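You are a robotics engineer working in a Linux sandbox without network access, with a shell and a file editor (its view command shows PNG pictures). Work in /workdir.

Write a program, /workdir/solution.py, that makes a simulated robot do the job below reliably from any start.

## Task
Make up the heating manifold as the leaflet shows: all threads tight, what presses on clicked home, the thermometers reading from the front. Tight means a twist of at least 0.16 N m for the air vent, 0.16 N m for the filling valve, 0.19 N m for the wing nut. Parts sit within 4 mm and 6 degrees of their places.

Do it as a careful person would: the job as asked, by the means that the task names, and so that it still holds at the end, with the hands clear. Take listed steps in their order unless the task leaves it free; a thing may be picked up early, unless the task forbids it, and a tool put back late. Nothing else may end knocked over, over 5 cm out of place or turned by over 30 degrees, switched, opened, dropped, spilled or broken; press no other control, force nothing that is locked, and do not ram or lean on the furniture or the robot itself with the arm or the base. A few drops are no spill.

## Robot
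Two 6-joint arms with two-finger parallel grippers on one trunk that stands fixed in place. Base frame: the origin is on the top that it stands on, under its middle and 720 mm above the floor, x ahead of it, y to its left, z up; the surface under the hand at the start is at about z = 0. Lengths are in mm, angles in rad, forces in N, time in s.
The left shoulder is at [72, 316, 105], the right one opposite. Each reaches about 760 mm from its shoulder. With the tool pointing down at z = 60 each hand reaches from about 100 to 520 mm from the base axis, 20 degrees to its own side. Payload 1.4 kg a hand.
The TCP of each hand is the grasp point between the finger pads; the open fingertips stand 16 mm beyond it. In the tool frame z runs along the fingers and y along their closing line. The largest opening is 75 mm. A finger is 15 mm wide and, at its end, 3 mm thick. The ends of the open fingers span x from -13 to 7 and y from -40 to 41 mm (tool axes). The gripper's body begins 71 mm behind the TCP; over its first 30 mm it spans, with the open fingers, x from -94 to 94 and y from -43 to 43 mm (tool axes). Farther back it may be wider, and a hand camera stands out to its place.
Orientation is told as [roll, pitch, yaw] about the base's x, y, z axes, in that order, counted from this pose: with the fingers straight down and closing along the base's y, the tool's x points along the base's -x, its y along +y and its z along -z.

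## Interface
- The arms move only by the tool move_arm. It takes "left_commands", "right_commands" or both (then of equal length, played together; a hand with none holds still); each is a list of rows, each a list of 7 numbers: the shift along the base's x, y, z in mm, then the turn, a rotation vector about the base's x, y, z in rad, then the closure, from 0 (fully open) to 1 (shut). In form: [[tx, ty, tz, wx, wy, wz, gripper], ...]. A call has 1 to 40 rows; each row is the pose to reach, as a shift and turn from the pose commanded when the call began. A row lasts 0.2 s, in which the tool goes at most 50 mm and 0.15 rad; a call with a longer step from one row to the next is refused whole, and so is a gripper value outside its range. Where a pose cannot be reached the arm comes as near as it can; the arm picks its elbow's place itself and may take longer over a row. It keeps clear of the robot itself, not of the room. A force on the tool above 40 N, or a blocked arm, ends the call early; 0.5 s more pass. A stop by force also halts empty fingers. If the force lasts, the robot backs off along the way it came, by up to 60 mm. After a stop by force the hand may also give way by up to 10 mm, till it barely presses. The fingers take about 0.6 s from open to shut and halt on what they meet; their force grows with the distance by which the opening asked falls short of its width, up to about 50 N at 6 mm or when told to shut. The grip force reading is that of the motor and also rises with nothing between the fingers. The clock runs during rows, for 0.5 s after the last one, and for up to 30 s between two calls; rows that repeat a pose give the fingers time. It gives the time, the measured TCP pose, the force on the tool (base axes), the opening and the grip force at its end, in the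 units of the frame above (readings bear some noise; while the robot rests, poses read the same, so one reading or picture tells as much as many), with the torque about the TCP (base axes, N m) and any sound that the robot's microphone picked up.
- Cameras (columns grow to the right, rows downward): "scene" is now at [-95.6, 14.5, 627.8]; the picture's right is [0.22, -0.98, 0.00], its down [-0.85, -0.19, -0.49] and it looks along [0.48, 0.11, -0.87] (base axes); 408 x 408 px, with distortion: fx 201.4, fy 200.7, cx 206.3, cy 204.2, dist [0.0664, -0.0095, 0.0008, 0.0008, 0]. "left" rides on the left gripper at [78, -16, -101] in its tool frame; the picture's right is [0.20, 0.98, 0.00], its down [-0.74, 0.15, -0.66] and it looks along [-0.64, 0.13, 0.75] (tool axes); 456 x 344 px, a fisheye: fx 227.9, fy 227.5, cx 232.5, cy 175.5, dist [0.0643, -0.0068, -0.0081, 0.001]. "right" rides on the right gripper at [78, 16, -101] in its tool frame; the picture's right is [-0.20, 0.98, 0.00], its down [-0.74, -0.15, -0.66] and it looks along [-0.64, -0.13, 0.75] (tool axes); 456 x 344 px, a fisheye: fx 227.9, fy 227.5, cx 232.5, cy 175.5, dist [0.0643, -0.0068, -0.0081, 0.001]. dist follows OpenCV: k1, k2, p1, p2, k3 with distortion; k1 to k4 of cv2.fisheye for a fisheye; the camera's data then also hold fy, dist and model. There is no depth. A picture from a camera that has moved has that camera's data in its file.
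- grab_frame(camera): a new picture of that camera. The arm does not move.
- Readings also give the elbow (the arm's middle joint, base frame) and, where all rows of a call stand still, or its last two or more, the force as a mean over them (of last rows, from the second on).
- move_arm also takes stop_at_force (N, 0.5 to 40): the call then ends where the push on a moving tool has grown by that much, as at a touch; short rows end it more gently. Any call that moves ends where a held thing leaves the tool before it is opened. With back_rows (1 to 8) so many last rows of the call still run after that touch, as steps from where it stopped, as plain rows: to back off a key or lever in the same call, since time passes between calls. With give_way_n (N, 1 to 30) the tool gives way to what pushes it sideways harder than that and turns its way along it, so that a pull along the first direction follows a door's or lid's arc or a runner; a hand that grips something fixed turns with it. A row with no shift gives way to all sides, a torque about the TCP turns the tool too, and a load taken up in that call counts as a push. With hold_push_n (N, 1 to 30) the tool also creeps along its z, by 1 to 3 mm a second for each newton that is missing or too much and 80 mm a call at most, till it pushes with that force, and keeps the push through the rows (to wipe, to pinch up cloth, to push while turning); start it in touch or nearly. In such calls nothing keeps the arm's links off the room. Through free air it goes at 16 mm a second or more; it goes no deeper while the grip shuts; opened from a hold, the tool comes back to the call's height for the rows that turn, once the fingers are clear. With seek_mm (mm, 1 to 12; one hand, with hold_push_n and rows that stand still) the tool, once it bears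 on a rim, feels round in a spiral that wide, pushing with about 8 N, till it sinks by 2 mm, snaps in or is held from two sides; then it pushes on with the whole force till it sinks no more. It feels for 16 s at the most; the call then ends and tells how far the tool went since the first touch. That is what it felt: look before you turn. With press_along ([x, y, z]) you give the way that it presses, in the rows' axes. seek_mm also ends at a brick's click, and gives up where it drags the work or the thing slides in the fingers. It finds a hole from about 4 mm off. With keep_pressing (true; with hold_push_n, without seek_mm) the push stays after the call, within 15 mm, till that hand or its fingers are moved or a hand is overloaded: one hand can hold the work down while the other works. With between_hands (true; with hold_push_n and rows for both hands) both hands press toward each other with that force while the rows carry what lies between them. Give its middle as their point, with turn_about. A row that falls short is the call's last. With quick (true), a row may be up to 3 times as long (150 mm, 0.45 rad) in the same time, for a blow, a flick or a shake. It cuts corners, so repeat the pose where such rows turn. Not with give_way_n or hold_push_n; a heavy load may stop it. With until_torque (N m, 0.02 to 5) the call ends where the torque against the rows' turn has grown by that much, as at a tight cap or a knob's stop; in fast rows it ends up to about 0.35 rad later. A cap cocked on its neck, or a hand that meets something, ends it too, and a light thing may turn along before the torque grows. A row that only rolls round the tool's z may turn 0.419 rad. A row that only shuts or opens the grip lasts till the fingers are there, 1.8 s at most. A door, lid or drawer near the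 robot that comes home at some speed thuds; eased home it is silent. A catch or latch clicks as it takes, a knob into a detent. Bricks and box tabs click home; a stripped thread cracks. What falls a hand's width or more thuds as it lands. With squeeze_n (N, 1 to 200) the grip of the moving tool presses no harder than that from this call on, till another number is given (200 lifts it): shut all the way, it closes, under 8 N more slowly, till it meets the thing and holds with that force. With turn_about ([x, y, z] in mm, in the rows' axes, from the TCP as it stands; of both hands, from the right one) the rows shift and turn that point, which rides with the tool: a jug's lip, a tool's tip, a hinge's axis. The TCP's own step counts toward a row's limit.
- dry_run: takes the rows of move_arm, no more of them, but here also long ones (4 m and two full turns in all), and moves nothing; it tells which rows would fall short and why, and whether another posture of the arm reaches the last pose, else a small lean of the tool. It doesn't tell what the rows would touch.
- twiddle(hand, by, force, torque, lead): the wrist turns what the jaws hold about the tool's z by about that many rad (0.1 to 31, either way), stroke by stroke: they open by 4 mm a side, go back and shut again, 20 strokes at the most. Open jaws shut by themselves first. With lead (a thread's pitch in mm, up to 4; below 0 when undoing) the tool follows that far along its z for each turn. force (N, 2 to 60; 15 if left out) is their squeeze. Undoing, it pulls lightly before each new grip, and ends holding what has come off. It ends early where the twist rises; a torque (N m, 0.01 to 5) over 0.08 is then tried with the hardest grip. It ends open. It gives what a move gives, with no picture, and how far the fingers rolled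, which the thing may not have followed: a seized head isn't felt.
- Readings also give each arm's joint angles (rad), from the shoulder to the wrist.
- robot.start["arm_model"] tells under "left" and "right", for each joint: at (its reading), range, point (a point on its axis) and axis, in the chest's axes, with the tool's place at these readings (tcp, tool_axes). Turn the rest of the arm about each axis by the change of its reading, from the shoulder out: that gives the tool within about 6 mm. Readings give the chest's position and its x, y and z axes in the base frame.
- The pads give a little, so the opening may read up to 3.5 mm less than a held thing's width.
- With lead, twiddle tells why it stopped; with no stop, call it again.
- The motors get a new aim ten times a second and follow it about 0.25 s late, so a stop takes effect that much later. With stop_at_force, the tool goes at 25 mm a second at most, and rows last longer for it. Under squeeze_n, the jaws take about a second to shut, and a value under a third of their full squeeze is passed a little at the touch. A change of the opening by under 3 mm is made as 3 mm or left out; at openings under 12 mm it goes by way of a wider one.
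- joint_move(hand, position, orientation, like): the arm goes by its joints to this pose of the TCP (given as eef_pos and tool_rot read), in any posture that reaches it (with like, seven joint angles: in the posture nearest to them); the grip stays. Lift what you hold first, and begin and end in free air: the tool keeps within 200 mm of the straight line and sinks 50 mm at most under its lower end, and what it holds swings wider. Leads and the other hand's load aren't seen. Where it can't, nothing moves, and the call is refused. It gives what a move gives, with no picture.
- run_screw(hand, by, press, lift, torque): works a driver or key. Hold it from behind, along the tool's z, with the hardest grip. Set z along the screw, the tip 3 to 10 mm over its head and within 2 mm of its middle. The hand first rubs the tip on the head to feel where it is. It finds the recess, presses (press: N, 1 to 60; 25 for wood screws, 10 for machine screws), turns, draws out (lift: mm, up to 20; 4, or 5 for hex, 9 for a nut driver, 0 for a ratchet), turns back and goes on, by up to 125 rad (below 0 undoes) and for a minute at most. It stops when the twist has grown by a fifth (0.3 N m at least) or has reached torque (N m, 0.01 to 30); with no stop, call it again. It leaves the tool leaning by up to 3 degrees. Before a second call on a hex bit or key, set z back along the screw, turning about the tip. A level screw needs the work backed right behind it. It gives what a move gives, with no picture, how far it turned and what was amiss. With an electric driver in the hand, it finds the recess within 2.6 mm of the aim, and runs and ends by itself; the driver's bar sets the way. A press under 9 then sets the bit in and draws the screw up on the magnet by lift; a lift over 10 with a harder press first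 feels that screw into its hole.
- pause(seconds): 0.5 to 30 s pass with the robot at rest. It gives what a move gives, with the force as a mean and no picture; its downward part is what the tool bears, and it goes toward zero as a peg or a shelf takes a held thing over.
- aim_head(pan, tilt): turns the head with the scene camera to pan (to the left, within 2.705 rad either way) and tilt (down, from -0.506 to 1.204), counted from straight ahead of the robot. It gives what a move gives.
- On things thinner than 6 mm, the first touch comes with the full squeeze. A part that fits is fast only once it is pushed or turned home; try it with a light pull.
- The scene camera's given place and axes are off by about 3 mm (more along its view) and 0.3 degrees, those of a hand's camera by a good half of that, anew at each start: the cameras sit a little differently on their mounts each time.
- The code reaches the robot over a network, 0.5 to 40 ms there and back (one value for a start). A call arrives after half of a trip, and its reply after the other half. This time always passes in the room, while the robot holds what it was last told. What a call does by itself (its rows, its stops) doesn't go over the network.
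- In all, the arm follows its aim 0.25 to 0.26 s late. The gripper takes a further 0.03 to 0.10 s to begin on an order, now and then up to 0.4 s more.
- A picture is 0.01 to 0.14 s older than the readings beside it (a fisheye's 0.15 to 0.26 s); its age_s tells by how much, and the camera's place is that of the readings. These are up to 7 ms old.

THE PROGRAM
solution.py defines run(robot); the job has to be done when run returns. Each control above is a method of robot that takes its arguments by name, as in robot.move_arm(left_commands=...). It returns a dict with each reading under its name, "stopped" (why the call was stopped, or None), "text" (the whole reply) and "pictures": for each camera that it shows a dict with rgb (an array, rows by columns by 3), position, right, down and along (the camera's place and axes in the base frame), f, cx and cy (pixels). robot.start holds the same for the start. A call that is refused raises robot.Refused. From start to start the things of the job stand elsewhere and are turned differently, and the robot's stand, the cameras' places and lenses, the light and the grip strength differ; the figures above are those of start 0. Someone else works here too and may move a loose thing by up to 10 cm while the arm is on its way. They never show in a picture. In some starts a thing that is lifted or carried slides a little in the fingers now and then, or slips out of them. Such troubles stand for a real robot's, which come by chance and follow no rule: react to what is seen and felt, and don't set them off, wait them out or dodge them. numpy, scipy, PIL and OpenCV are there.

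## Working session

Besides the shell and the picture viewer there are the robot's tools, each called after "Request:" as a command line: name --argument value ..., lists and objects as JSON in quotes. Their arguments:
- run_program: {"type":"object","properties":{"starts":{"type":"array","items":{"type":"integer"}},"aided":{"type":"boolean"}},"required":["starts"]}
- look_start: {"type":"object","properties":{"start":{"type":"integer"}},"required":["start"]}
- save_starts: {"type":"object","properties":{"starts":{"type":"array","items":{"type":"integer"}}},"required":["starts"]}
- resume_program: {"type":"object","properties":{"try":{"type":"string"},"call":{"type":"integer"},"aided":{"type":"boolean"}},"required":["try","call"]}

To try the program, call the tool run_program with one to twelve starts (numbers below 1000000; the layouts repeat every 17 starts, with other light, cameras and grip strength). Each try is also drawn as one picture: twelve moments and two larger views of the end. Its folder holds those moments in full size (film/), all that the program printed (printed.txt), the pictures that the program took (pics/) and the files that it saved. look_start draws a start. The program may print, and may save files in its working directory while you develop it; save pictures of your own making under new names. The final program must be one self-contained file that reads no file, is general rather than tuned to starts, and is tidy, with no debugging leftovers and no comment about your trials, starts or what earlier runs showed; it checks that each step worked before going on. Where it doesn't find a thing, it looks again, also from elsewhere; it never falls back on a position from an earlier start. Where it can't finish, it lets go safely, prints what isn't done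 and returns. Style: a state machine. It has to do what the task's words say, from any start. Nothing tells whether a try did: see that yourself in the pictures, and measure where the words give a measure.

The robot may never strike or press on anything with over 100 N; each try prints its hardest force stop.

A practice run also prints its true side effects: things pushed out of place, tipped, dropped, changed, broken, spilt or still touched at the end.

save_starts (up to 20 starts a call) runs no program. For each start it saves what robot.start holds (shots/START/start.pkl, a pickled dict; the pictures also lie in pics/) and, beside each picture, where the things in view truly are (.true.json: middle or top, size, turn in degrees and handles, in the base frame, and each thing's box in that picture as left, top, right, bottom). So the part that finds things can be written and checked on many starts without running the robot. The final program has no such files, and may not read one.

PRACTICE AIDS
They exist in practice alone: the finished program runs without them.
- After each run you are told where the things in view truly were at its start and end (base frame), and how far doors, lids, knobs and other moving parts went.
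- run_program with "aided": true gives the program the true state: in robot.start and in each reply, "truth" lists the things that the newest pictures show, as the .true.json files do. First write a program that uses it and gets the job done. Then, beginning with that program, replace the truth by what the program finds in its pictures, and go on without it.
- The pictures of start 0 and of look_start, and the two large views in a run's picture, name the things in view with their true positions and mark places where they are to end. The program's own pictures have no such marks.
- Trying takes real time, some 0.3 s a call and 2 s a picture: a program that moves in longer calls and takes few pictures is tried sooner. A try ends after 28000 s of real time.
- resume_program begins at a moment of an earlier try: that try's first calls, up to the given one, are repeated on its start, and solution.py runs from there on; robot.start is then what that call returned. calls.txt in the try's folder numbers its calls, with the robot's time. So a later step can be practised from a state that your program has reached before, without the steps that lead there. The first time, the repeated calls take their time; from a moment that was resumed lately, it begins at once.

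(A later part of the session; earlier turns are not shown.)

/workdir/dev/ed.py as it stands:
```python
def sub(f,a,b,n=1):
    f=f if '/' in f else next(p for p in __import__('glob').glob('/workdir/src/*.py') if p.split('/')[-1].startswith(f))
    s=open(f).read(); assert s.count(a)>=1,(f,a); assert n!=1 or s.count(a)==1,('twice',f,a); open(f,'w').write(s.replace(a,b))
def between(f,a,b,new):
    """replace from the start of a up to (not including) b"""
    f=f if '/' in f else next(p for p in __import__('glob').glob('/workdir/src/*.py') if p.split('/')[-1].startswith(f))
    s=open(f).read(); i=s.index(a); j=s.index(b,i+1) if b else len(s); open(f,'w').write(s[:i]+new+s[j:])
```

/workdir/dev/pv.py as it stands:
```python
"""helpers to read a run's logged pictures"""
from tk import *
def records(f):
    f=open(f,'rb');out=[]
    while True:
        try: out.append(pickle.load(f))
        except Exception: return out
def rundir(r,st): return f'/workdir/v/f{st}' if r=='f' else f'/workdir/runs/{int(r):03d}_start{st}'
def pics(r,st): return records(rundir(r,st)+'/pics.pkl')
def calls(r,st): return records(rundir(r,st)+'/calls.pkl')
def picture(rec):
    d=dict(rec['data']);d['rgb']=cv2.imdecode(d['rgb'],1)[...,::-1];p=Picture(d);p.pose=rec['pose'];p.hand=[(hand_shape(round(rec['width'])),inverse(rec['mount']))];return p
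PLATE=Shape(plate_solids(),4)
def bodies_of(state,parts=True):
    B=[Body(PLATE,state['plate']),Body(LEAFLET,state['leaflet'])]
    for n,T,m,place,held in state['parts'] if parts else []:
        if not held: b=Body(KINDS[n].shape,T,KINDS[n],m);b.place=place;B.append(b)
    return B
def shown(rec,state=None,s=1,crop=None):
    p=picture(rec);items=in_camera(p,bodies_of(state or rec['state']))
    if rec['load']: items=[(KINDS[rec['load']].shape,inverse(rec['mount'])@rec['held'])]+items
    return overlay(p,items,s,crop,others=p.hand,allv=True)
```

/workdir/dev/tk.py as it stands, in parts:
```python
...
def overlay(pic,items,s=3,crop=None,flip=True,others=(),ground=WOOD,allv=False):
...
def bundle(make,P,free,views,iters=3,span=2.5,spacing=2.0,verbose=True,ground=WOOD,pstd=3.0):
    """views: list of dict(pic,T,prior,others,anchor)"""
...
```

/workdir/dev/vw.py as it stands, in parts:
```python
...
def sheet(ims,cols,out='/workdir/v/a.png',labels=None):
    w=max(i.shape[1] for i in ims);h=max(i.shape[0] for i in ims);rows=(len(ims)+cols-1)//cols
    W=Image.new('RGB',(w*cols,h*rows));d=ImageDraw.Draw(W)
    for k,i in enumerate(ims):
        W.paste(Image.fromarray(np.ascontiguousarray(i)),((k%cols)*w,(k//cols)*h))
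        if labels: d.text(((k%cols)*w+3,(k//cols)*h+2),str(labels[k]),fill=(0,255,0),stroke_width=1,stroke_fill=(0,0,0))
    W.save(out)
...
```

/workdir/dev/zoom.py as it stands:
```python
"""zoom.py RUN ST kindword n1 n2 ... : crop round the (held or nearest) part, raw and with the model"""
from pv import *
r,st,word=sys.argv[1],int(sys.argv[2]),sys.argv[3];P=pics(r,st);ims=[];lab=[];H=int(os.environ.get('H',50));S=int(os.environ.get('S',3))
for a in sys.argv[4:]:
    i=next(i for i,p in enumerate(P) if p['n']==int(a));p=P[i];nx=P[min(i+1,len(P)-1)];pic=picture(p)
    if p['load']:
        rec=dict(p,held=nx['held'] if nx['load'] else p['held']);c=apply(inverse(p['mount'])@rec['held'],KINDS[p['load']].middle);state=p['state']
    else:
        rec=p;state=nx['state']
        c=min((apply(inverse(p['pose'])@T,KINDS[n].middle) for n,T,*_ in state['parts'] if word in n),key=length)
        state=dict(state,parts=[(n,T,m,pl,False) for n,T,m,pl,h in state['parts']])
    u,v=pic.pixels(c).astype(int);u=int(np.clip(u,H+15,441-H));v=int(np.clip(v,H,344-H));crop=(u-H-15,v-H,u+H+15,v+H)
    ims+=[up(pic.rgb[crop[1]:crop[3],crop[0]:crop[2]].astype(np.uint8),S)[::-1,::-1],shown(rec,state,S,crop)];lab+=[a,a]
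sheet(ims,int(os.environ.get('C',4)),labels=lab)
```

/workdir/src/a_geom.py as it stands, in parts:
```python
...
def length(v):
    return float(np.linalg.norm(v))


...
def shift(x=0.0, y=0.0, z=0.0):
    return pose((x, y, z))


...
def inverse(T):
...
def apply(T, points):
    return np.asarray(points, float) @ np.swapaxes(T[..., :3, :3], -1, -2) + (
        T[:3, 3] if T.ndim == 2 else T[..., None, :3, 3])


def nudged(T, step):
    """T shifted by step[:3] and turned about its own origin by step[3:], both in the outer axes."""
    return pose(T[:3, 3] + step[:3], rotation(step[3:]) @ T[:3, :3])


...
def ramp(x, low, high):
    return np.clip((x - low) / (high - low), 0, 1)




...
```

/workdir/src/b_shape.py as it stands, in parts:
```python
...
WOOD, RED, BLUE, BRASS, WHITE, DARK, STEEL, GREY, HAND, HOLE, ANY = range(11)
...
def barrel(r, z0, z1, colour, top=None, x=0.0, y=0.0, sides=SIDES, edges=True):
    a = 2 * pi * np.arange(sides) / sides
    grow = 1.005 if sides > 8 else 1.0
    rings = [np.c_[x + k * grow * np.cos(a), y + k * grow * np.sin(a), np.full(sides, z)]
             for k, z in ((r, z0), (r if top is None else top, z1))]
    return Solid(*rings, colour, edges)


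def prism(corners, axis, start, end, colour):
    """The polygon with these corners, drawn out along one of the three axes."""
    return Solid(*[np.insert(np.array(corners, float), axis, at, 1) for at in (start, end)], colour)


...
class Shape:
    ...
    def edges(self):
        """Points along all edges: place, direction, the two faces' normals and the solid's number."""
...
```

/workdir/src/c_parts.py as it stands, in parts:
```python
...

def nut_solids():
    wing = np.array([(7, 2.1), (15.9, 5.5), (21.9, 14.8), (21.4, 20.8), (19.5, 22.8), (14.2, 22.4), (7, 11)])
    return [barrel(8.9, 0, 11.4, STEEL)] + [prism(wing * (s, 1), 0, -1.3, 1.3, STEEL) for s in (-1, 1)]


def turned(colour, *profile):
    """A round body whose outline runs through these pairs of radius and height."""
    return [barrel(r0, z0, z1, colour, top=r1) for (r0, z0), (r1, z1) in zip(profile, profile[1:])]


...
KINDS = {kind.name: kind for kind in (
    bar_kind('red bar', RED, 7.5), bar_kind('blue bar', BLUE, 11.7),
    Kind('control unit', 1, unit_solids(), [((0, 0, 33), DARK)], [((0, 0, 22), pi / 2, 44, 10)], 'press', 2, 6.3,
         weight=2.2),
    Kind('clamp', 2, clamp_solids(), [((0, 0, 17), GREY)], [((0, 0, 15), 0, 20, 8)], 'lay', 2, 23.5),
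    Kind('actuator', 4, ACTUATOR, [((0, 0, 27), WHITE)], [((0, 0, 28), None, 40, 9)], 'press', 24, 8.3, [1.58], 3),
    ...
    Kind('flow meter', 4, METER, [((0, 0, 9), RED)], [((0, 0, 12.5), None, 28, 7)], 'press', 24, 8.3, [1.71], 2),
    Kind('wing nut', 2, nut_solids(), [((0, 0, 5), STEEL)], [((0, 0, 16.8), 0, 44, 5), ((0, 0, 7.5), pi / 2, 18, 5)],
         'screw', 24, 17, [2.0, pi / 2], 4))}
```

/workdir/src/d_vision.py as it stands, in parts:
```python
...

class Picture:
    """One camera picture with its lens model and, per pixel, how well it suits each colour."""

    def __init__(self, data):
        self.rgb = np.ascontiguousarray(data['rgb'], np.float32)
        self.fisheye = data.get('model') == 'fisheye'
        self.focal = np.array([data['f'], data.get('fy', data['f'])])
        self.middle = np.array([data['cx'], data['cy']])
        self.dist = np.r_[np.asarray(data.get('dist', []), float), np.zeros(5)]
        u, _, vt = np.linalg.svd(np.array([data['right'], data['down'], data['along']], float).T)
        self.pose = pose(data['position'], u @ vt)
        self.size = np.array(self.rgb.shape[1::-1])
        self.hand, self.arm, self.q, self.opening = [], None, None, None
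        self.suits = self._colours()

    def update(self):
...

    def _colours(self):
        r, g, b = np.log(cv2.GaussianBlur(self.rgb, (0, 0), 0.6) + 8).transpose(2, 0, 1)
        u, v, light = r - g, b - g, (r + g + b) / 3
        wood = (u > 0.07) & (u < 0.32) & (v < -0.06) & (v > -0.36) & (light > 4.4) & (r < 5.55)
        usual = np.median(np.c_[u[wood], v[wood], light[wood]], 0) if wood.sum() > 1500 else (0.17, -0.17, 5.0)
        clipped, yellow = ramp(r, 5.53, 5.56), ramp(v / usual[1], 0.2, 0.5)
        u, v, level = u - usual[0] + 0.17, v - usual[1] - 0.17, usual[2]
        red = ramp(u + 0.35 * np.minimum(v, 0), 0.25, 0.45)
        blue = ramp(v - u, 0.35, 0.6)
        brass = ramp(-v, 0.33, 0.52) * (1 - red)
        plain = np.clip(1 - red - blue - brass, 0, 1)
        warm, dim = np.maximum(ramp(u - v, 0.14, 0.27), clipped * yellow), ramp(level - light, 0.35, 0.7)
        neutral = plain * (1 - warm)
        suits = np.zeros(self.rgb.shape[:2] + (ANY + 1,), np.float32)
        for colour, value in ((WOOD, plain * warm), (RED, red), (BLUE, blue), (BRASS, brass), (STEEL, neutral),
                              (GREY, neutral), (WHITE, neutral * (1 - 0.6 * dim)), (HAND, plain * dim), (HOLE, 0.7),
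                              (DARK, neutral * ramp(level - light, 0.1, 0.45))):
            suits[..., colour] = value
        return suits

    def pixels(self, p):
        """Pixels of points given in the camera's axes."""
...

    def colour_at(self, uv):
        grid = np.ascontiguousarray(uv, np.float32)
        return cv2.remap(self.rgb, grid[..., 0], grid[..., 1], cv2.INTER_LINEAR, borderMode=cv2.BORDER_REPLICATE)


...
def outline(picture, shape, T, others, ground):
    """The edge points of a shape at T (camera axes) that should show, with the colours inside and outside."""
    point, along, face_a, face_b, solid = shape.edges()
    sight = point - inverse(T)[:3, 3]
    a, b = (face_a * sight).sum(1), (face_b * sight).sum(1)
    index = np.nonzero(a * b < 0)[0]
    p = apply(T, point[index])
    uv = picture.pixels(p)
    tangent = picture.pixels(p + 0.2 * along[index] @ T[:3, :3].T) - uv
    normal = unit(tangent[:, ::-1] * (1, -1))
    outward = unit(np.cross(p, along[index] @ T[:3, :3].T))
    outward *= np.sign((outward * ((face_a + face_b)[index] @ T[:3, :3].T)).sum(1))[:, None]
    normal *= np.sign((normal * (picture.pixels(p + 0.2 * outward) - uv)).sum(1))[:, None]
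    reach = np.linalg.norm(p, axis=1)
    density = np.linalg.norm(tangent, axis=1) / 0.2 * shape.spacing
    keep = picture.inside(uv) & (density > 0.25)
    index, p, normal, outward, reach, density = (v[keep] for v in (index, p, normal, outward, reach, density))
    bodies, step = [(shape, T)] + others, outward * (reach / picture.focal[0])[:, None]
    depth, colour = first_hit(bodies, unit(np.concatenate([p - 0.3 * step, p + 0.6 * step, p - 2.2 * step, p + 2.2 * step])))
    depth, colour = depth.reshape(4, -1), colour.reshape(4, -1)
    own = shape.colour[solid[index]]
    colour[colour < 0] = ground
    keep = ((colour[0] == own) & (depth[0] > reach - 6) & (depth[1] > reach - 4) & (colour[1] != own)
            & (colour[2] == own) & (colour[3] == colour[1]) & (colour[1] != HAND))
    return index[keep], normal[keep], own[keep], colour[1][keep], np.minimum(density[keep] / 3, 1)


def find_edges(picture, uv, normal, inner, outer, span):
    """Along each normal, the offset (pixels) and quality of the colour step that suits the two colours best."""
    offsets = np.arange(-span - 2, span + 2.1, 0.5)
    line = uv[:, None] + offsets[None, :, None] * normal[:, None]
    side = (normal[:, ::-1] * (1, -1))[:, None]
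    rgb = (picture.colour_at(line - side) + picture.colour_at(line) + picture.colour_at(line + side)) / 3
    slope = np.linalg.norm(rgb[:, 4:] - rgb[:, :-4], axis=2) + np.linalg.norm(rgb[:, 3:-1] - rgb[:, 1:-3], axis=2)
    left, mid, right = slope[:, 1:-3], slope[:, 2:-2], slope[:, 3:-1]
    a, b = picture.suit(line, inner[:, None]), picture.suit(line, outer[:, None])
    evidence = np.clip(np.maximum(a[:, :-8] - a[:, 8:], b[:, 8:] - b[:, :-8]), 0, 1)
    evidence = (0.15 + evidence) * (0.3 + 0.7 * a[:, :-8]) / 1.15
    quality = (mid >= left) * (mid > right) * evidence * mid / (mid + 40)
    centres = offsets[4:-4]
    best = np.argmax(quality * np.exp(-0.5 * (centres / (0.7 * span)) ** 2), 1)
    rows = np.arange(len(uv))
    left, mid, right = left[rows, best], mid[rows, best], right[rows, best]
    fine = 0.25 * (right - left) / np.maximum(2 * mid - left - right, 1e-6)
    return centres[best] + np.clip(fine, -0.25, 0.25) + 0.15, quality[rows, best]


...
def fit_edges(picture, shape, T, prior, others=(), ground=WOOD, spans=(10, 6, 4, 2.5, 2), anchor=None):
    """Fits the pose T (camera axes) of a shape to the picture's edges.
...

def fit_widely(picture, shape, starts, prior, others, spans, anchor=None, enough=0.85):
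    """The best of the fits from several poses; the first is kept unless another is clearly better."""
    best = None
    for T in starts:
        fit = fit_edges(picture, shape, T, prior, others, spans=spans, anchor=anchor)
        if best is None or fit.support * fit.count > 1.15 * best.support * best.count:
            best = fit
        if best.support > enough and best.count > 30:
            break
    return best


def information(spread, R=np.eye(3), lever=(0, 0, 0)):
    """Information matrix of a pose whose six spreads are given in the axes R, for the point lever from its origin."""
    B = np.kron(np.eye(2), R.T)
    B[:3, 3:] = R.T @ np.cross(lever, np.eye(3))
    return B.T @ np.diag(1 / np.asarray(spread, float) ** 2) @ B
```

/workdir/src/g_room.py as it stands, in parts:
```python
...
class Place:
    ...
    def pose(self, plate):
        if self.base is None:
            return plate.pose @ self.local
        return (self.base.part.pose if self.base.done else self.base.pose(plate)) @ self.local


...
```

View /workdir/v/a.png

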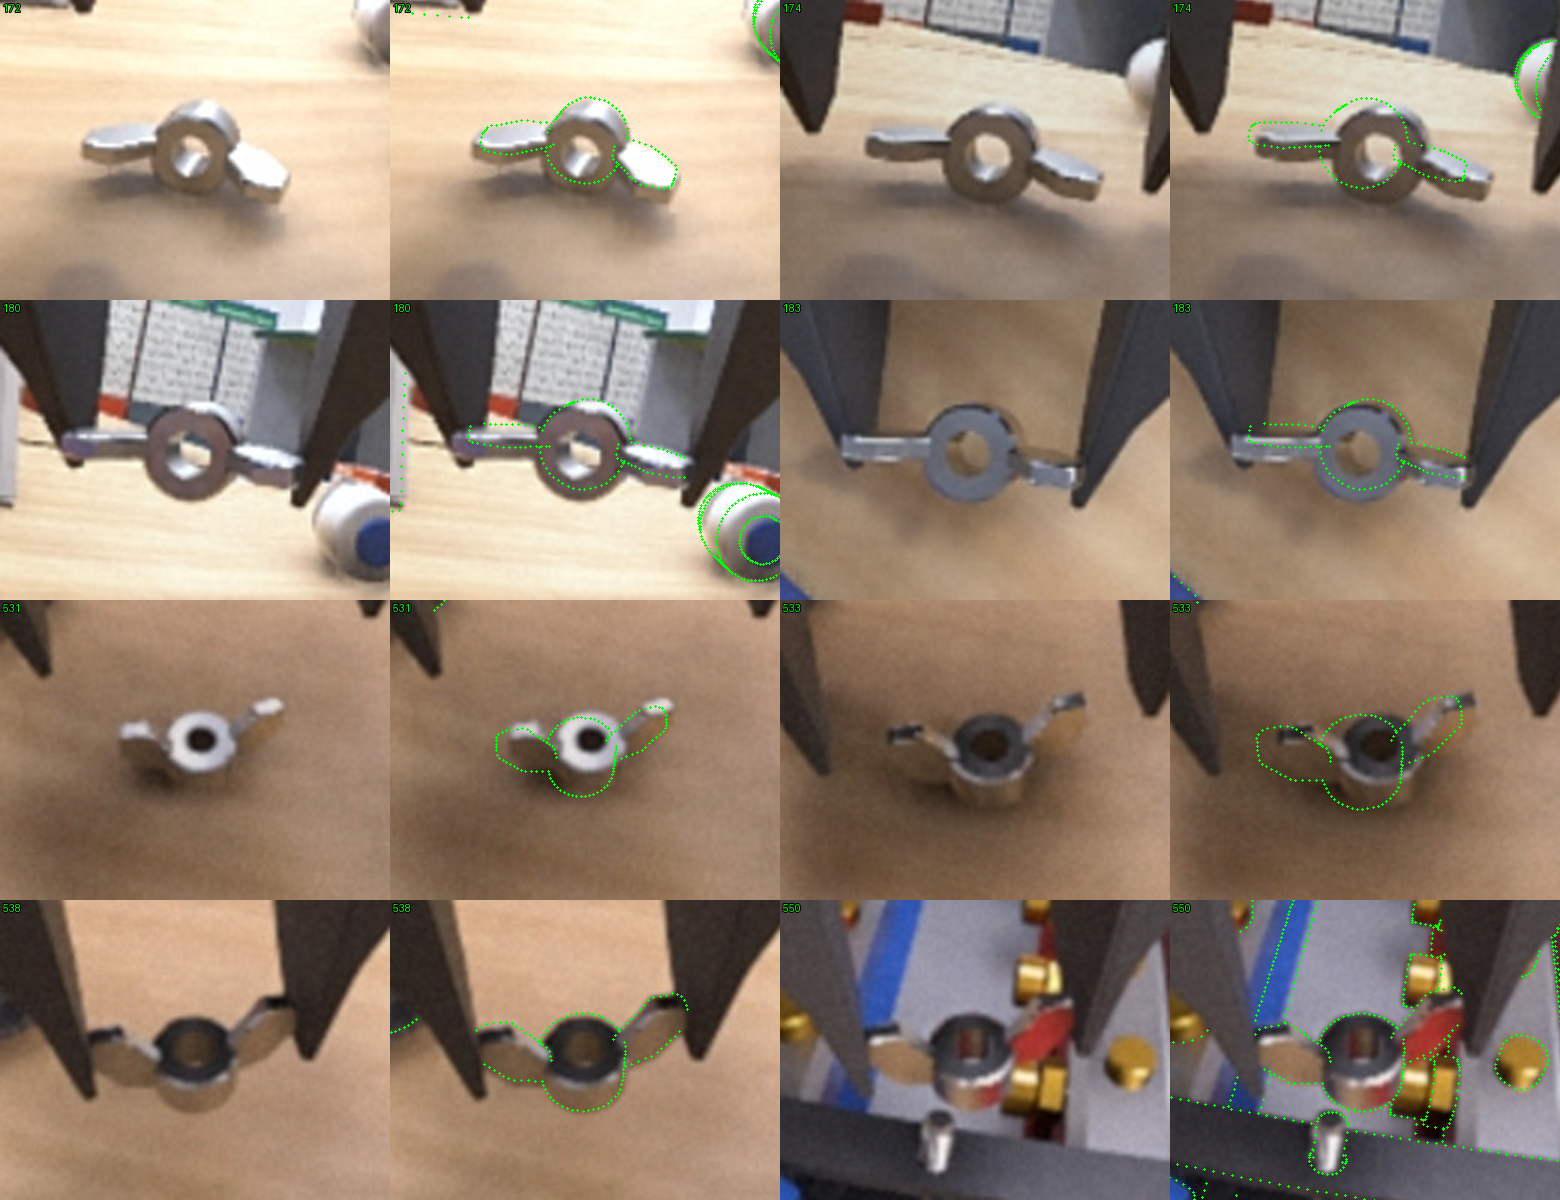

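```bash
cd /workdir; cat src/b_shape.py; cat dev/rs.py dev/crops.py | head -70; ls runs | tr '\n' ' '
```

```text
# --------------------------------------------------------------------------------------- solid models

WOOD, RED, BLUE, BRASS, WHITE, DARK, STEEL, GREY, HAND, HOLE, ANY = range(11)
SIDES = 24


class Solid:
    """A convex piece of one colour, spanned by two rings of corners."""

    def __init__(self, low, high, colour, edges=True):
        self.low, self.high = np.array(low, float), np.array(high, float)
        self.colour, self.edges = colour, edges and colour != ANY

    def moved(self, T):
        return Solid(apply(T, self.low), apply(T, self.high), self.colour, self.edges)

    def planes(self):
        low, high = self.low, self.high
        low2, high2 = np.roll(low, -1, 0), np.roll(high, -1, 0)
        normal = unit(np.vstack([np.cross(high2 - low, high - low2),
                                 np.cross(low, low2).sum(0), np.cross(high, high2).sum(0)]))
        on = np.vstack([(low + low2 + high + high2) / 4, low.mean(0), high.mean(0)])
        normal *= np.sign((normal * (on - on.mean(0))).sum(1))[:, None]
        return normal, (normal * on).sum(1)


def box(x0, x1, y0, y1, z0, z1, colour, edges=True):
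    ring = [(x0, y0), (x1, y0), (x1, y1), (x0, y1)]
    return Solid([(x, y, z0) for x, y in ring], [(x, y, z1) for x, y in ring], colour, edges=edges)


def barrel(r, z0, z1, colour, top=None, x=0.0, y=0.0, sides=SIDES, edges=True):
    a = 2 * pi * np.arange(sides) / sides
    grow = 1.005 if sides > 8 else 1.0
    rings = [np.c_[x + k * grow * np.cos(a), y + k * grow * np.sin(a), np.full(sides, z)]
             for k, z in ((r, z0), (r if top is None else top, z1))]
    return Solid(*rings, colour, edges)


def prism(corners, axis, start, end, colour):
    """The polygon with these corners, drawn out along one of the three axes."""
    return Solid(*[np.insert(np.array(corners, float), axis, at, 1) for at in (start, end)], colour)


def chamfered(a, b, c):
    return np.array([(a, b - c), (a - c, b), (c - a, b), (-a, b - c), (-a, c - b), (c - a, -b), (a - c, -b), (a, c - b)])


def moved(solids, T):
    return [s.moved(T) for s in solids]


class Shape:
    """A set of solids, prepared for ray casting, distance queries and edge fitting."""

    def __init__(self, solids, spacing=2.0):
        self.solids, self.spacing = solids, spacing
        self.colour = np.array([s.colour for s in solids], int)
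        self.normal = np.zeros((len(solids), SIDES + 2, 3))
        self.offset = np.full((len(solids), SIDES + 2), 1e6)
        self.centre, self.radius = np.zeros((len(solids), 3)), np.zeros(len(solids))
        for i, s in enumerate(solids):
            normal, offset = s.planes()
            self.normal[i, :len(normal)], self.offset[i, :len(normal)] = normal, offset
            corners = np.vstack([s.low, s.high])
            self.centre[i] = corners.mean(0)
            self.radius[i] = np.linalg.norm(corners - self.centre[i], axis=1).max()
        self.corners = np.vstack([np.vstack([s.low, s.high]) for s in solids])
        self.low, self.high = self.corners.min(0), self.corners.max(0)
        self._edges = None

    def edges(self):
        """Points along all edges: place, direction, the two faces' normals and the solid's number."""
        if self._edges is None:
            out = []
            for i, s in enumerate(self.solids):
                if not s.edges:
                    continue
                n, face = len(s.low), self.normal[i]
                k = np.arange(n)
                a = np.vstack([s.low, s.high, s.low])
                b = np.vstack([np.roll(s.low, -1, 0), np.roll(s.high, -1, 0), s.high])
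                second = np.r_[np.full(n, n), np.full(n, n + 1), (k - 1) % n]
                count = np.maximum(1, np.round(np.linalg.norm(b - a, axis=1) / self.spacing)).astype(int)
                e = np.repeat(np.arange(3 * n), count)
                t = (np.arange(len(e)) - np.repeat(np.cumsum(count) - count, count) + 0.5) / count[e]
                out.append((a[e] + t[:, None] * (b - a)[e], unit(b - a)[e], face[e % n], face[second[e]],
                            np.full(len(e), i)))
            self._edges = [np.concatenate(column) for column in zip(*out)]
        return self._edges

    def skin(self, count, numbers=None):
        """Points spread evenly over the surface (of these solids), with their normals, colours and the area of each."""
        faces = []
        for number in range(len(self.solids)) if numbers is None else numbers:
            s, normal = self.solids[number], self.normal[number]
            k, low, high = np.arange(len(s.low)), s.low, s.high
            low2, high2 = np.roll(low, -1, 0), np.roll(high, -1, 0)
            triangles = ((low, low2, high), (high, high2, low2),
                         (low, low2, 0 * low + low.mean(0)), (high, high2, 0 * high + high.mean(0)))
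            faces.append((np.concatenate([np.stack(t, 1) for t in triangles]),
                          normal[np.r_[k, k, 0 * k + len(k), 0 * k + len(k) + 1]], np.full(4 * len(k), s.colour)))
        corner, normal, colour = (np.concatenate(column) for column in zip(*faces))
        area = np.linalg.norm(np.cross(corner[:, 1] - corner[:, 0], corner[:, 2] - corner[:, 0]), axis=1) / 2
        face = np.searchsorted(np.cumsum(area), (np.arange(count) + 0.5) / count * area.sum())
        point = np.einsum('nk,nkj->nj', np.random.default_rng(0).dirichlet(np.ones(3), count), corner[face])
        outer = self.distance(point + 0.03 * normal[face]) > 0.015
        return point[outer], normal[face[outer]], colour[face[outer]], area.sum() / count

    def cast(self, origin, rays):
        """Distance to, and number of, the first solid that each unit ray meets (inf and -1 for none)."""
        to = self.centre - origin
        ray, solid = np.nonzero((to * to).sum(1) - np.maximum(rays @ to.T, 0) ** 2 < self.radius ** 2)
        depth, hit = np.full(len(rays), np.inf), np.full(len(rays), -1)
        if len(ray):
            rate = np.einsum('pfk,pk->pf', self.normal[solid], rays[ray]) + 1e-12
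            t = (self.offset - self.normal @ origin)[solid] / rate
            enter, leave = np.where(rate < 0, t, -np.inf).max(1), np.where(rate > 0, t, np.inf).min(1)
            order = np.nonzero((enter < leave) & (enter > 0))[0]
            order = order[np.argsort(-enter[order])]
            depth[ray[order]], hit[ray[order]] = enter[order], solid[order]
        return depth, hit

    def distance(self, points, reach=30.0):
        """Signed distance of each point from the shape, near enough, and at most reach."""
        out = np.full(len(points), reach)
        near = np.nonzero(np.all((points > self.low - reach) & (points < self.high + reach), 1))[0]
        if len(near):
            p = points[near]
            square = (p * p).sum(1)[:, None] - 2 * p @ self.centre.T + (self.centre ** 2).sum(1)
            point, solid = np.nonzero(square < (self.radius + reach) ** 2)
            d = (np.einsum('pfk,pk->pf', self.normal[solid], p[point]) - self.offset[solid]).max(1)
            np.minimum.at(out, near[point], d)
        return out


"""offline replay of the survey's take_in: rs.py RUN ST..."""
from sv import *
from multiprocessing import Pool
def replay(run,st,verbose=None):
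    S=pickle.load(open(rundir(run,st)+'/state.pkl','rb'));arms={}
    for k,h in enumerate(SIDE):
        a=Arm.__new__(Arm);a.hand=h;a.error,a.mount=S['arms'][k][:2];a.load=None;arms[h]=a
    b=Bench.__new__(Bench);b.arms=list(arms.values());b.room=Room(b.arms);b.calibrated=False;b.calibration=type('C',(),dict(solve=lambda *a:0))()
    b.room.plate,b.room.leaflet=bodies_of(S,False);P=[]
    for rec in pics(run,st):
        if rec['load'] or rec['state']['place']: break
        p=picture(rec);p.arm,p.q,p.opening=arms[rec['hand']],rec['q'],rec['width'];p.n=rec['n'];P.append(p)
    for x in bodies_of(pics(run,st)[0]['state'])[2:]: b.room.parts.append(x)
    for p in P:
        b.take_in(p,list(KINDS.values()))
        if verbose: verbose(b,p)
    b.calibrated=True
    for p in P:
        b.take_in(p,b.missing(merit=0.62))
        if verbose: verbose(b,p)
    b.room.keep_best()
    return b,P
def one(a):
    t=time.time();b,P=replay(*a)
    return compare(a[1],[(p.kind.name,p.pose,p.merit) for p in b.room.parts])+' | %d pics %.0fs'%(len(P),time.time()-t)
if __name__=='__main__':
    with Pool(2) as pool:
        for r in pool.imap(one,[(sys.argv[1],int(s)) for s in sys.argv[2:]]): print(r,flush=True)
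from tk import *
import base
def truth(st):
    out={}
    for f in sorted(glob.glob(f'/workdir/shots/{st%17}/pics/*.true.json')):
        for t in json.load(open(f))['things']: out[(t['name'],tuple(t['centre']))]=t
    return list(out.values())
RUNS=[('006',0),('006',3),('007',0),('007',3),('005',0),('005',3),('005',2),('004',0),('008',0)]
_L={}
def log(run,st):
    if (run,st) not in _L: _L[run,st]=pickle.load(open(f'/workdir/runs/{run}_start{st}/log.pkl','rb'))
    return _L[run,st]
def candidates(name,maxd=230):
    out=[]
    for run,st in RUNS:
        try: L=log(run,st)
        except Exception: continue
        for i,(cam,tag,d,r) in enumerate(L):
            if cam=='scene': continue
            for t in truth(st):
                if name not in t['name']: continue
                uv=base.project(d,[t['centre']])[0];dist=np.linalg.norm(np.array(t['centre'])-d['position'])
                if dist<maxd and 40<uv[0]<416 and 25<uv[1]<280 and (uv[1]<150 or 170<uv[0]<290): out.append((dist,run,st,i,t,uv))
    return sorted(out,key=lambda x:x[0])
def crop(run,st,i,uv,r,size=220):
    im=log(run,st)[i][2]['rgb'];im=cv2.copyMakeBorder(im,200,200,200,200,0);u,v=np.round(uv).astype(int)+200
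    return cv2.resize(im[v-r:v+r,u-r:u+r],(size,size),interpolation=cv2.INTER_CUBIC)[::-1,::-1]
if __name__=='__main__':
    ims=[];lab=[]
    for name in sys.argv[2:]:
        C=candidates(name)[:int(sys.argv[1])]
        for dist,run,st,i,t,uv in C:
            ims.append(crop(run,st,i,uv,int(228/dist*(0.55*max(t['size'])+14))));lab.append(f'{run}/{st}/{i} d{dist:.0f} y{t["yaw"]:.0f} t{t["tilt"]}')
    sheet(ims,6,labels=lab)
002_start4 003_start0 004_start0 005_start0 005_start2 005_start3 006_start0 006_start3 007_start0 007_start3 008_start0 009_start0 009_start1 009_start4 010_start0 010_start11 010_start4 011_start10 011_start3 012_start0 012_start2 012_start5 012_start6 013_start1 013_start2 013_start4 013_start6 014_start0 014_start2 014_start4 014_start6 015_start0 015_start1 015_start2 015_start3 015_start4 015_start5 015_start6 015_start7 015_start8 016_start0 016_start1 016_start2 016_start3 016_start5 016_start7 
```

```bash
cd /workdir; cat dev/ed.py; cat dev/sv.py; cat dev/vw.py; cd dev; H=42 S=4 python3 zoom.py 16 3 nut 337 418 420 426 429 435 438 557
```

```text
def sub(f,a,b,n=1):
    f=f if '/' in f else next(p for p in __import__('glob').glob('/workdir/src/*.py') if p.split('/')[-1].startswith(f))
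    s=open(f).read(); assert s.count(a)>=1,(f,a); assert n!=1 or s.count(a)==1,('twice',f,a); open(f,'w').write(s.replace(a,b))
def between(f,a,b,new):
    """replace from the start of a up to (not including) b"""
    f=f if '/' in f else next(p for p in __import__('glob').glob('/workdir/src/*.py') if p.split('/')[-1].startswith(f))
    s=open(f).read(); i=s.index(a); j=s.index(b,i+1) if b else len(s); open(f,'w').write(s[:i]+new+s[j:])
"""sv.py RUN ST... : survey against truth"""
from pv import *
from crops import truth
NM={'red-ended bar':'red bar','blue-ended bar':'blue bar'}
def compare(st,parts):
    T=[(NM.get(t['name'],t['name']),np.array(t['centre'])) for t in truth(st%17)];T=[t for t in T if t[0] in KINDS];out=[];used=set()
    for n,c in T:
        m=[(k,p) for k,p in enumerate(parts) if p[0]==n and length((apply(p[1],KINDS[n].middle)-c)[:2])<28]
        if not m: out.append('MISS %s(%d,%d,%d)'%(n,*c))
        else:
            used.add(m[0][0]);mid=apply(m[0][1][1],KINDS[n].middle)
            if m[0][1][2]<.45 or length((mid-c)[:2])>17 or abs(mid[2]-c[2])>3.5 and 'valve' not in n: out.append('weak %s(%d,%d) m%.2f d%d dz%d'%(n,*c[:2],m[0][1][2],length((mid-c)[:2]),mid[2]-c[2]))
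    out+=['%s(%d,%d)%.2f'%(p[0].split()[-1] if KINDS[p[0]].count==1 else 'FALSE '+p[0],*p[1][:2,3],p[2]) for k,p in enumerate(parts) if k not in used]+['n=%d'%len(parts)]
    return '%d (%d true): '%(st,len(T))+'; '.join(out)
if __name__=='__main__':
    for st in map(int,sys.argv[2:]): print(compare(st,pickle.load(open(rundir(sys.argv[1],st)+'/state.pkl','rb'))['parts']))
import sys;sys.path.insert(0,'/workdir/dev')
from base import *
from PIL import Image,ImageDraw
np.set_printoptions(precision=3,suppress=True,linewidth=200)
def sheet(ims,cols,out='/workdir/v/a.png',labels=None):
    w=max(i.shape[1] for i in ims);h=max(i.shape[0] for i in ims);rows=(len(ims)+cols-1)//cols
    W=Image.new('RGB',(w*cols,h*rows));d=ImageDraw.Draw(W)
    for k,i in enumerate(ims):
        W.paste(Image.fromarray(np.ascontiguousarray(i)),((k%cols)*w,(k//cols)*h))
        if labels: d.text(((k%cols)*w+3,(k//cols)*h+2),str(labels[k]),fill=(0,255,0),stroke_width=1,stroke_fill=(0,0,0))
    W.save(out)
def up(i,s): return cv2.resize(i,None,fx=s,fy=s,interpolation=cv2.INTER_CUBIC)
```

View /workdir/v/a.png

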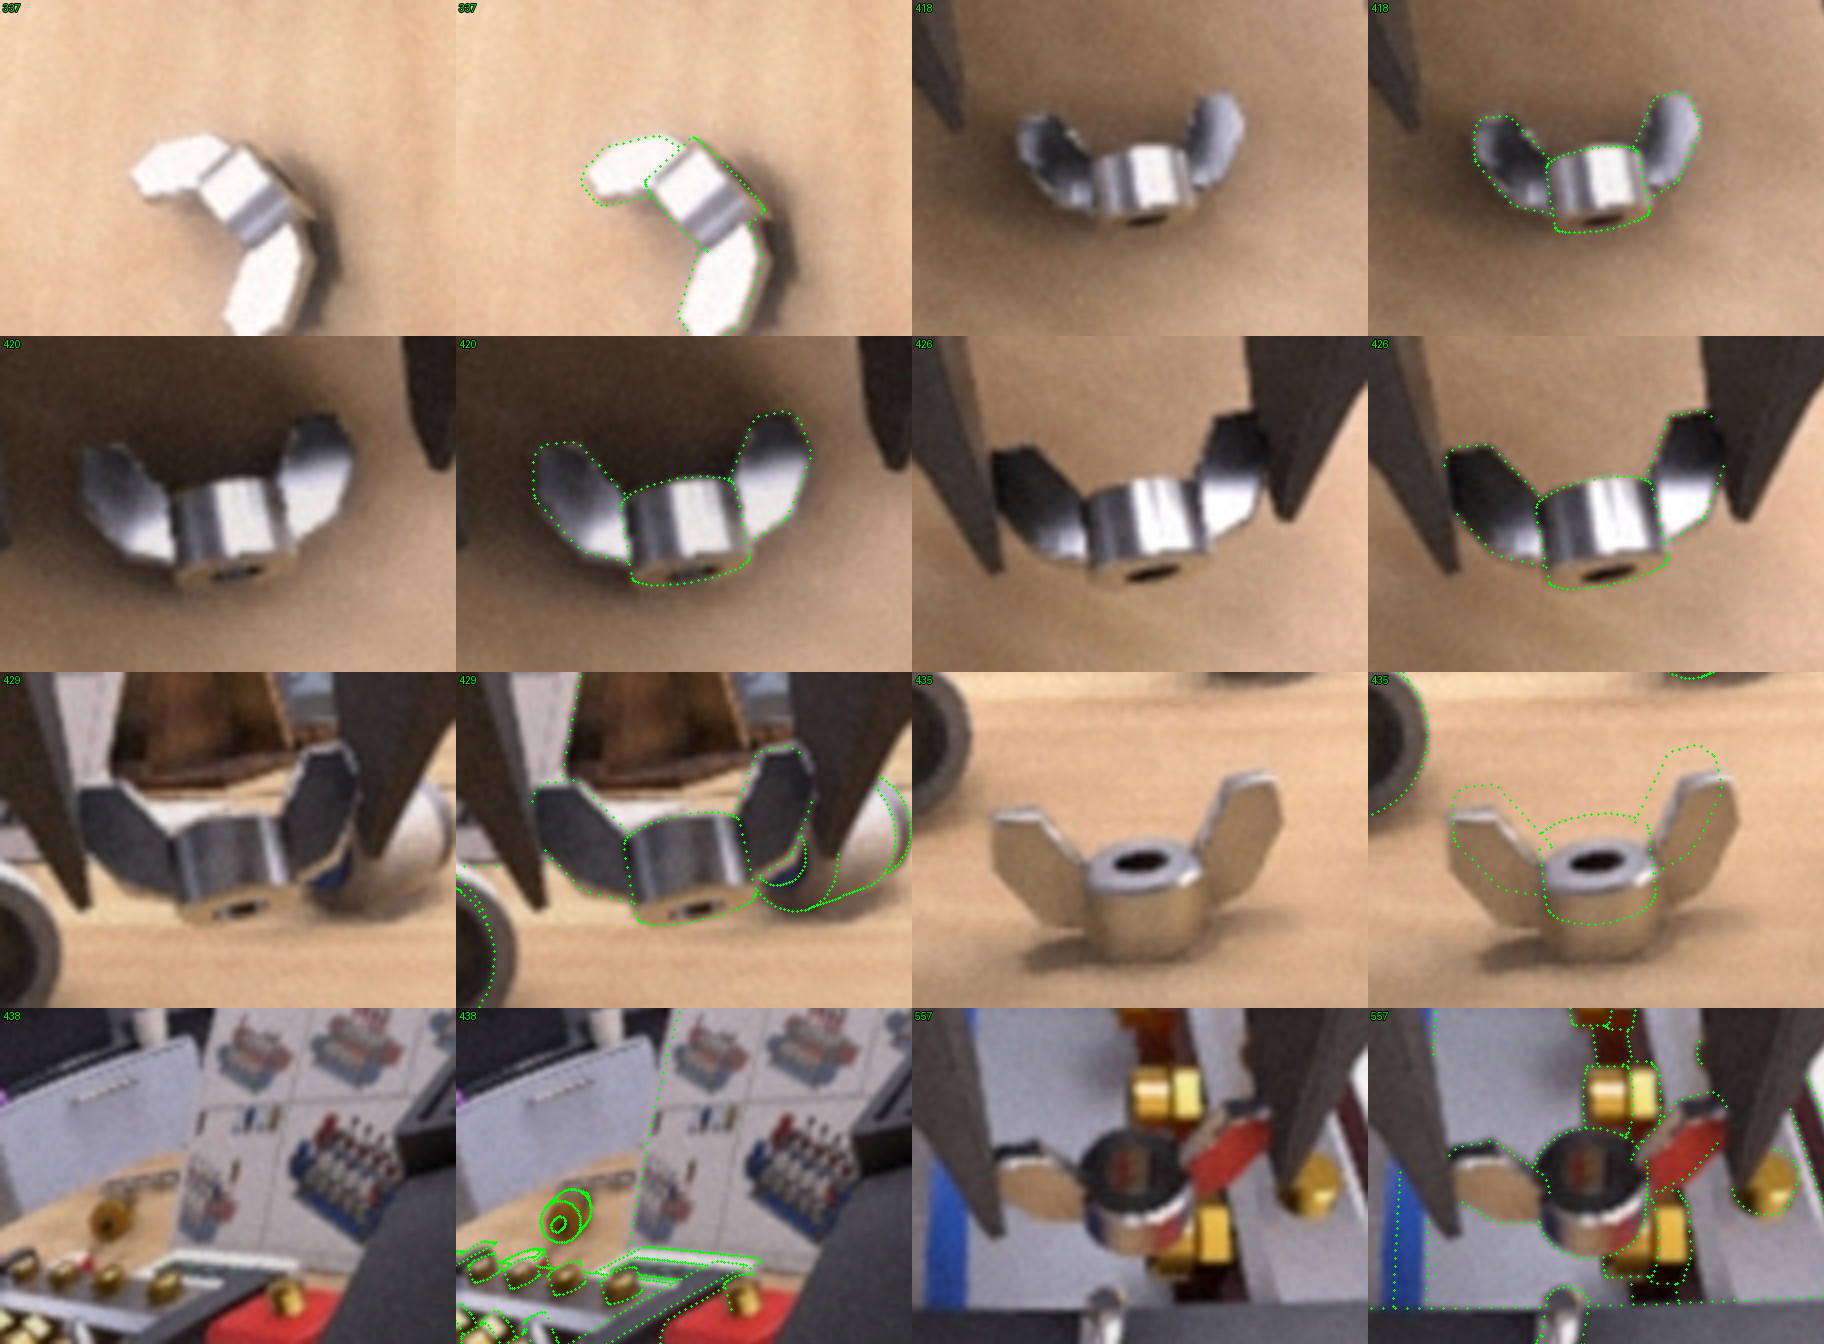

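```bash
cd /workdir; cp -r src bak/src_1900; PYTHONPATH=dev python3 - <<'E'
from ed import *
sub('b_','GREY, HAND, HOLE, ANY = range(11)','GREY, CHROME, HAND, HOLE, ANY = range(12)')
between('c_','def nut_solids','def turned','''def nut_solids():
    wing = np.array([(7, 2.1), (15.9, 5.5), (21.9, 14.8), (21.4, 20.8), (19.5, 22.8), (14.2, 22.4), (7, 11)])
    return ([barrel(8.9, 0, 11.4, CHROME), barrel(4.2, -0.05, 11.45, CHROME)]
            + [prism(wing * (s, 1), 0, -1.7, 1.7, CHROME) for s in (-1, 1)])


''')
sub('c_',"[((0, 0, 5), STEEL)]","[((0, 0, 8), CHROME)]")
sub('d_',"""        self.suits = self._colours()
""","""        self.grain = self._grain()
        self.suits = self._colours()
""")
sub('d_',"""    def _colours(self):
""",'''    def _grain(self):
        """Per pixel, the sharpness of an edge there (0 to 1) and twice the angle of its normal, as a complex number."""
        light = np.sqrt(self.rgb + 8)
        slope = cv2.Sobel(light, -1, 1, 0) + 1j * cv2.Sobel(light, -1, 0, 1)
        square = (slope ** 2).sum(2)
        real, imaginary, size = (cv2.GaussianBlur(v, (0, 0), 0.7) for v in (square.real, square.imag, (abs(slope) ** 2).sum(2)))
        return (real + 1j * imaginary) / (size + GRAIN_FLOOR)

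    def _colours(self):
''')
sub('d_',"""        suits = np.zeros(""","""        busy = ramp(cv2.GaussianBlur(abs(self.grain), (0, 0), 1.5), 0.25, 0.55)
        suits = np.zeros(""")
sub('d_',"(DARK, neutral * ramp(level - light, 0.1, 0.45))):","(DARK, neutral * ramp(level - light, 0.1, 0.45)), (CHROME, np.maximum(neutral, plain * busy))):")
sub('d_',"""    index = np.nonzero(a * b < 0)[0]
""","""    crease = (shape.colour[solid] == CHROME) & (a < 0) & ((face_a * face_b).sum(1) < 0.6)
    index = np.nonzero((a * b < 0) | crease)[0]
""")
sub('d_',"""    return index[keep], normal""","""    keep = np.where(own == CHROME, (depth[:2].max(0) > reach - 1) & (colour[2:] != HAND).all(0), keep)
    return index[keep], normal""")
sub('d_','''that should show, with the colours inside and outside."""''','''that should show, with the colours inside and outside.

    Chrome takes on any colour, but its creases show as well as its outline.
    """''')
sub('d_',"""    evidence = (0.15 + evidence) * (0.3 + 0.7 * a[:, :-8]) / 1.15
""","""    evidence = np.where(inner[:, None] == CHROME, 0.5 * picture.edge_at(line[:, 4:-4], normal[:, None]) + 0.1,
                        (0.15 + evidence) * (0.3 + 0.7 * a[:, :-8]) / 1.15)
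""")
sub('d_',"""    def colour_at(self, uv):""",'''    def edge_at(self, uv, normal):
        """How well an edge with this normal shows at each place (-1 to 1)."""
        x, y = (np.clip(np.rint(uv[..., k]).astype(int), 0, self.size[k] - 1) for k in (0, 1))
        return (self.grain[y, x] * (normal[..., 0] - 1j * normal[..., 1]) ** 2).real

    def colour_at(self, uv):''')
sub('d_',"""

class Picture:""","""
GRAIN_FLOOR = 12.0


class Picture:""")
sub('d_',"""def fit_widely(""",'''def match_edges(picture, shape, T, others, steps=np.zeros((1, 3))):
    """Whatever their colours, how well the edges of a shape show when it lies at T but for each of these steps."""
    index, normal, _, _, density = outline(picture, shape, T, list(others), WOOD)
    uv = picture.pixels(apply(T, shape.edges()[0][index]))
    shifts = picture.pixels(T[:3, 3] + steps) - picture.pixels(T[:3, 3])
    return picture.edge_at(uv + shifts[:, None], normal) @ density / (density.sum() + 8)


def fit_widely(''')
E
cat > dev/t60.py <<'E'
"""nut matching at close range"""
from pv import *
P={p['n']:p for p in pics(16,3)};K=KINDS['wing nut'];ims=[];lab=[];V=[]
for n in (172,174,337,418,420,435,531,533,180,183,426,429,538,550,557,582):
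    rec=P[n];pic=picture(rec);C=inverse(pic.pose)
    if rec['load']: T=pic.pose@inverse(rec['mount'])@rec['held']
    else: T=min((T for nm,T,*_ in rec['state']['parts'] if 'nut' in nm),key=lambda T:length(T[:3,3]-pic.pose[:3,3]))
    g=np.arange(-20,20.1,.7);steps=np.array([(x,y,0) for x in g for y in g]);best=[]
    if rec['load']: steps=steps@pic.pose[:3,:3].T
    t=time.time()
    for yaw in np.arange(-.3,.31,.06):
        S=nudged(T,np.r_[0,0,0,0,0,yaw]);sc=match_edges(pic,K.shape,C@S,pic.hand,steps@C[:3,:3].T);k=np.argmax(sc)
        far=np.linalg.norm(steps-steps[k],axis=1)>4
        best.append((sc[k],sc[far].max(),yaw,shift(*steps[k])@S))
    b=max(best,key=lambda b:b[0]);f=fit_edges(pic,K.shape,C@b[3],information([2,2,2,.05,.05,.05]),pic.hand,spans=(3,2,2))
    print(n,'%.2f 2nd %.2f yaw %.2f'%b[:3],(b[3]-T)[:3,3].round(1),'sup %.2f n %.0f after %.2f'%(f.support,f.count,match_edges(pic,K.shape,f.pose,pic.hand)[0]),'%.2fs'%(time.time()-t))
    ims.append(overlay(pic,[(K.shape,f.pose)],4,42,others=pic.hand));lab.append(n)
    V.append(dict(pic=pic,T=f.pose,prior=information([2,2,2,.1,.1,.1]),others=pic.hand,anchor=f.pose))
sheet(ims,4,labels=lab)
if len(sys.argv)>1:
    def make(P):
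        wing=np.array([(7,P['z0']),(P['y1'],P['z1']),(21.9,P['z2']),(P['y3'],P['z3']),(P['y4'],P['z4']),(P['y5'],P['z5']),(7,P['z6'])])
        return [barrel(P['r'],0,P['h'],CHROME),barrel(P['b'],-.05,P['h']+.05,CHROME)]+[prism(wing*(s,1),0,-P['t'],P['t'],CHROME) for s in(-1,1)]
    Q=dict(z0=2.1,y1=15.9,z1=5.5,z2=14.8,y3=21.4,z3=20.8,y4=19.5,z4=22.8,y5=14.2,z5=22.4,z6=11,r=8.9,h=11.4,b=4.2,t=1.7)
    bundle(make,Q,list(Q),V,iters=5,spacing=1.5,pstd=1.5)
E
cd dev; python3 t60.py 1
```

```text
172 0.52 2nd 0.37 yaw -0.06 [7.3 2.4 0. ] sup 0.76 n 95 after 0.50 0.29s
174 0.50 2nd 0.46 yaw 0.00 [-13.7   3.1   0. ] sup 0.81 n 115 after 0.60 0.26s
337 0.59 2nd 0.28 yaw 0.00 [-0.4 -0.4  0. ] sup 0.78 n 78 after 0.58 0.25s
418 0.49 2nd 0.22 yaw 0.00 [-1.1  1.   0. ] sup 0.70 n 70 after 0.50 0.28s
420 0.53 2nd 0.19 yaw 0.00 [-0.4 -1.1  0. ] sup 0.66 n 81 after 0.54 0.30s
435 0.48 2nd 0.36 yaw -0.18 [-10.2  -3.9   0. ] sup 0.65 n 88 after 0.53 0.29s
531 0.49 2nd 0.22 yaw 0.00 [ 2.4 -1.8  0. ] sup 0.71 n 77 after 0.49 0.29s
533 0.42 2nd 0.18 yaw 0.00 [ 1.  -3.9  0. ] sup 0.65 n 86 after 0.44 0.29s
180 0.56 2nd 0.28 yaw 0.12 [ 1.   1.7 -2.2] sup 0.53 n 64 after 0.55 0.28s
183 0.44 2nd 0.28 yaw 0.06 [-2.5  0.2 -0.1] sup 0.55 n 64 after 0.40 0.28s
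426 0.59 2nd 0.19 yaw 0.00 [-1.8 -1.4 -1.2] sup 0.71 n 77 after 0.57 0.28s
429 0.62 2nd 0.32 yaw -0.06 [-0.1  0.3 -0.4] sup 0.71 n 78 after 0.62 0.26s
538 0.57 2nd 0.20 yaw 0.06 [-0.2 -0.5 -0.3] sup 0.73 n 89 after 0.58 0.27s
550 0.44 2nd 0.22 yaw 0.00 [-0.3  0.2  0.2] sup 0.71 n 87 after 0.45 0.27s
557 0.47 2nd 0.16 yaw -0.06 [-0.3 -0.2 -0.3] sup 0.68 n 83 after 0.46 0.27s
582 0.40 2nd 0.13 yaw -0.06 [-0.3  0.3  0.2] sup 0.69 n 86 after 0.40 0.27s
z0=1.93(0.25), y1=16.18(0.25), z1=5.85(0.23), z2=14.59(0.31), y3=21.08(0.32), z3=20.47(1.16), y4=20.46(0.20), z4=22.32(0.21), y5=14.20(0.19), z5=21.84(0.21), z6=11.01(0.25), r=8.99(0.05), h=11.79(0.10), b=4.35(0.06), t=1.93(0.04)
  8/0 n=1188 med -0.02 mad 0.44;  8/8 n=934 med 0.03 mad 0.59;
```

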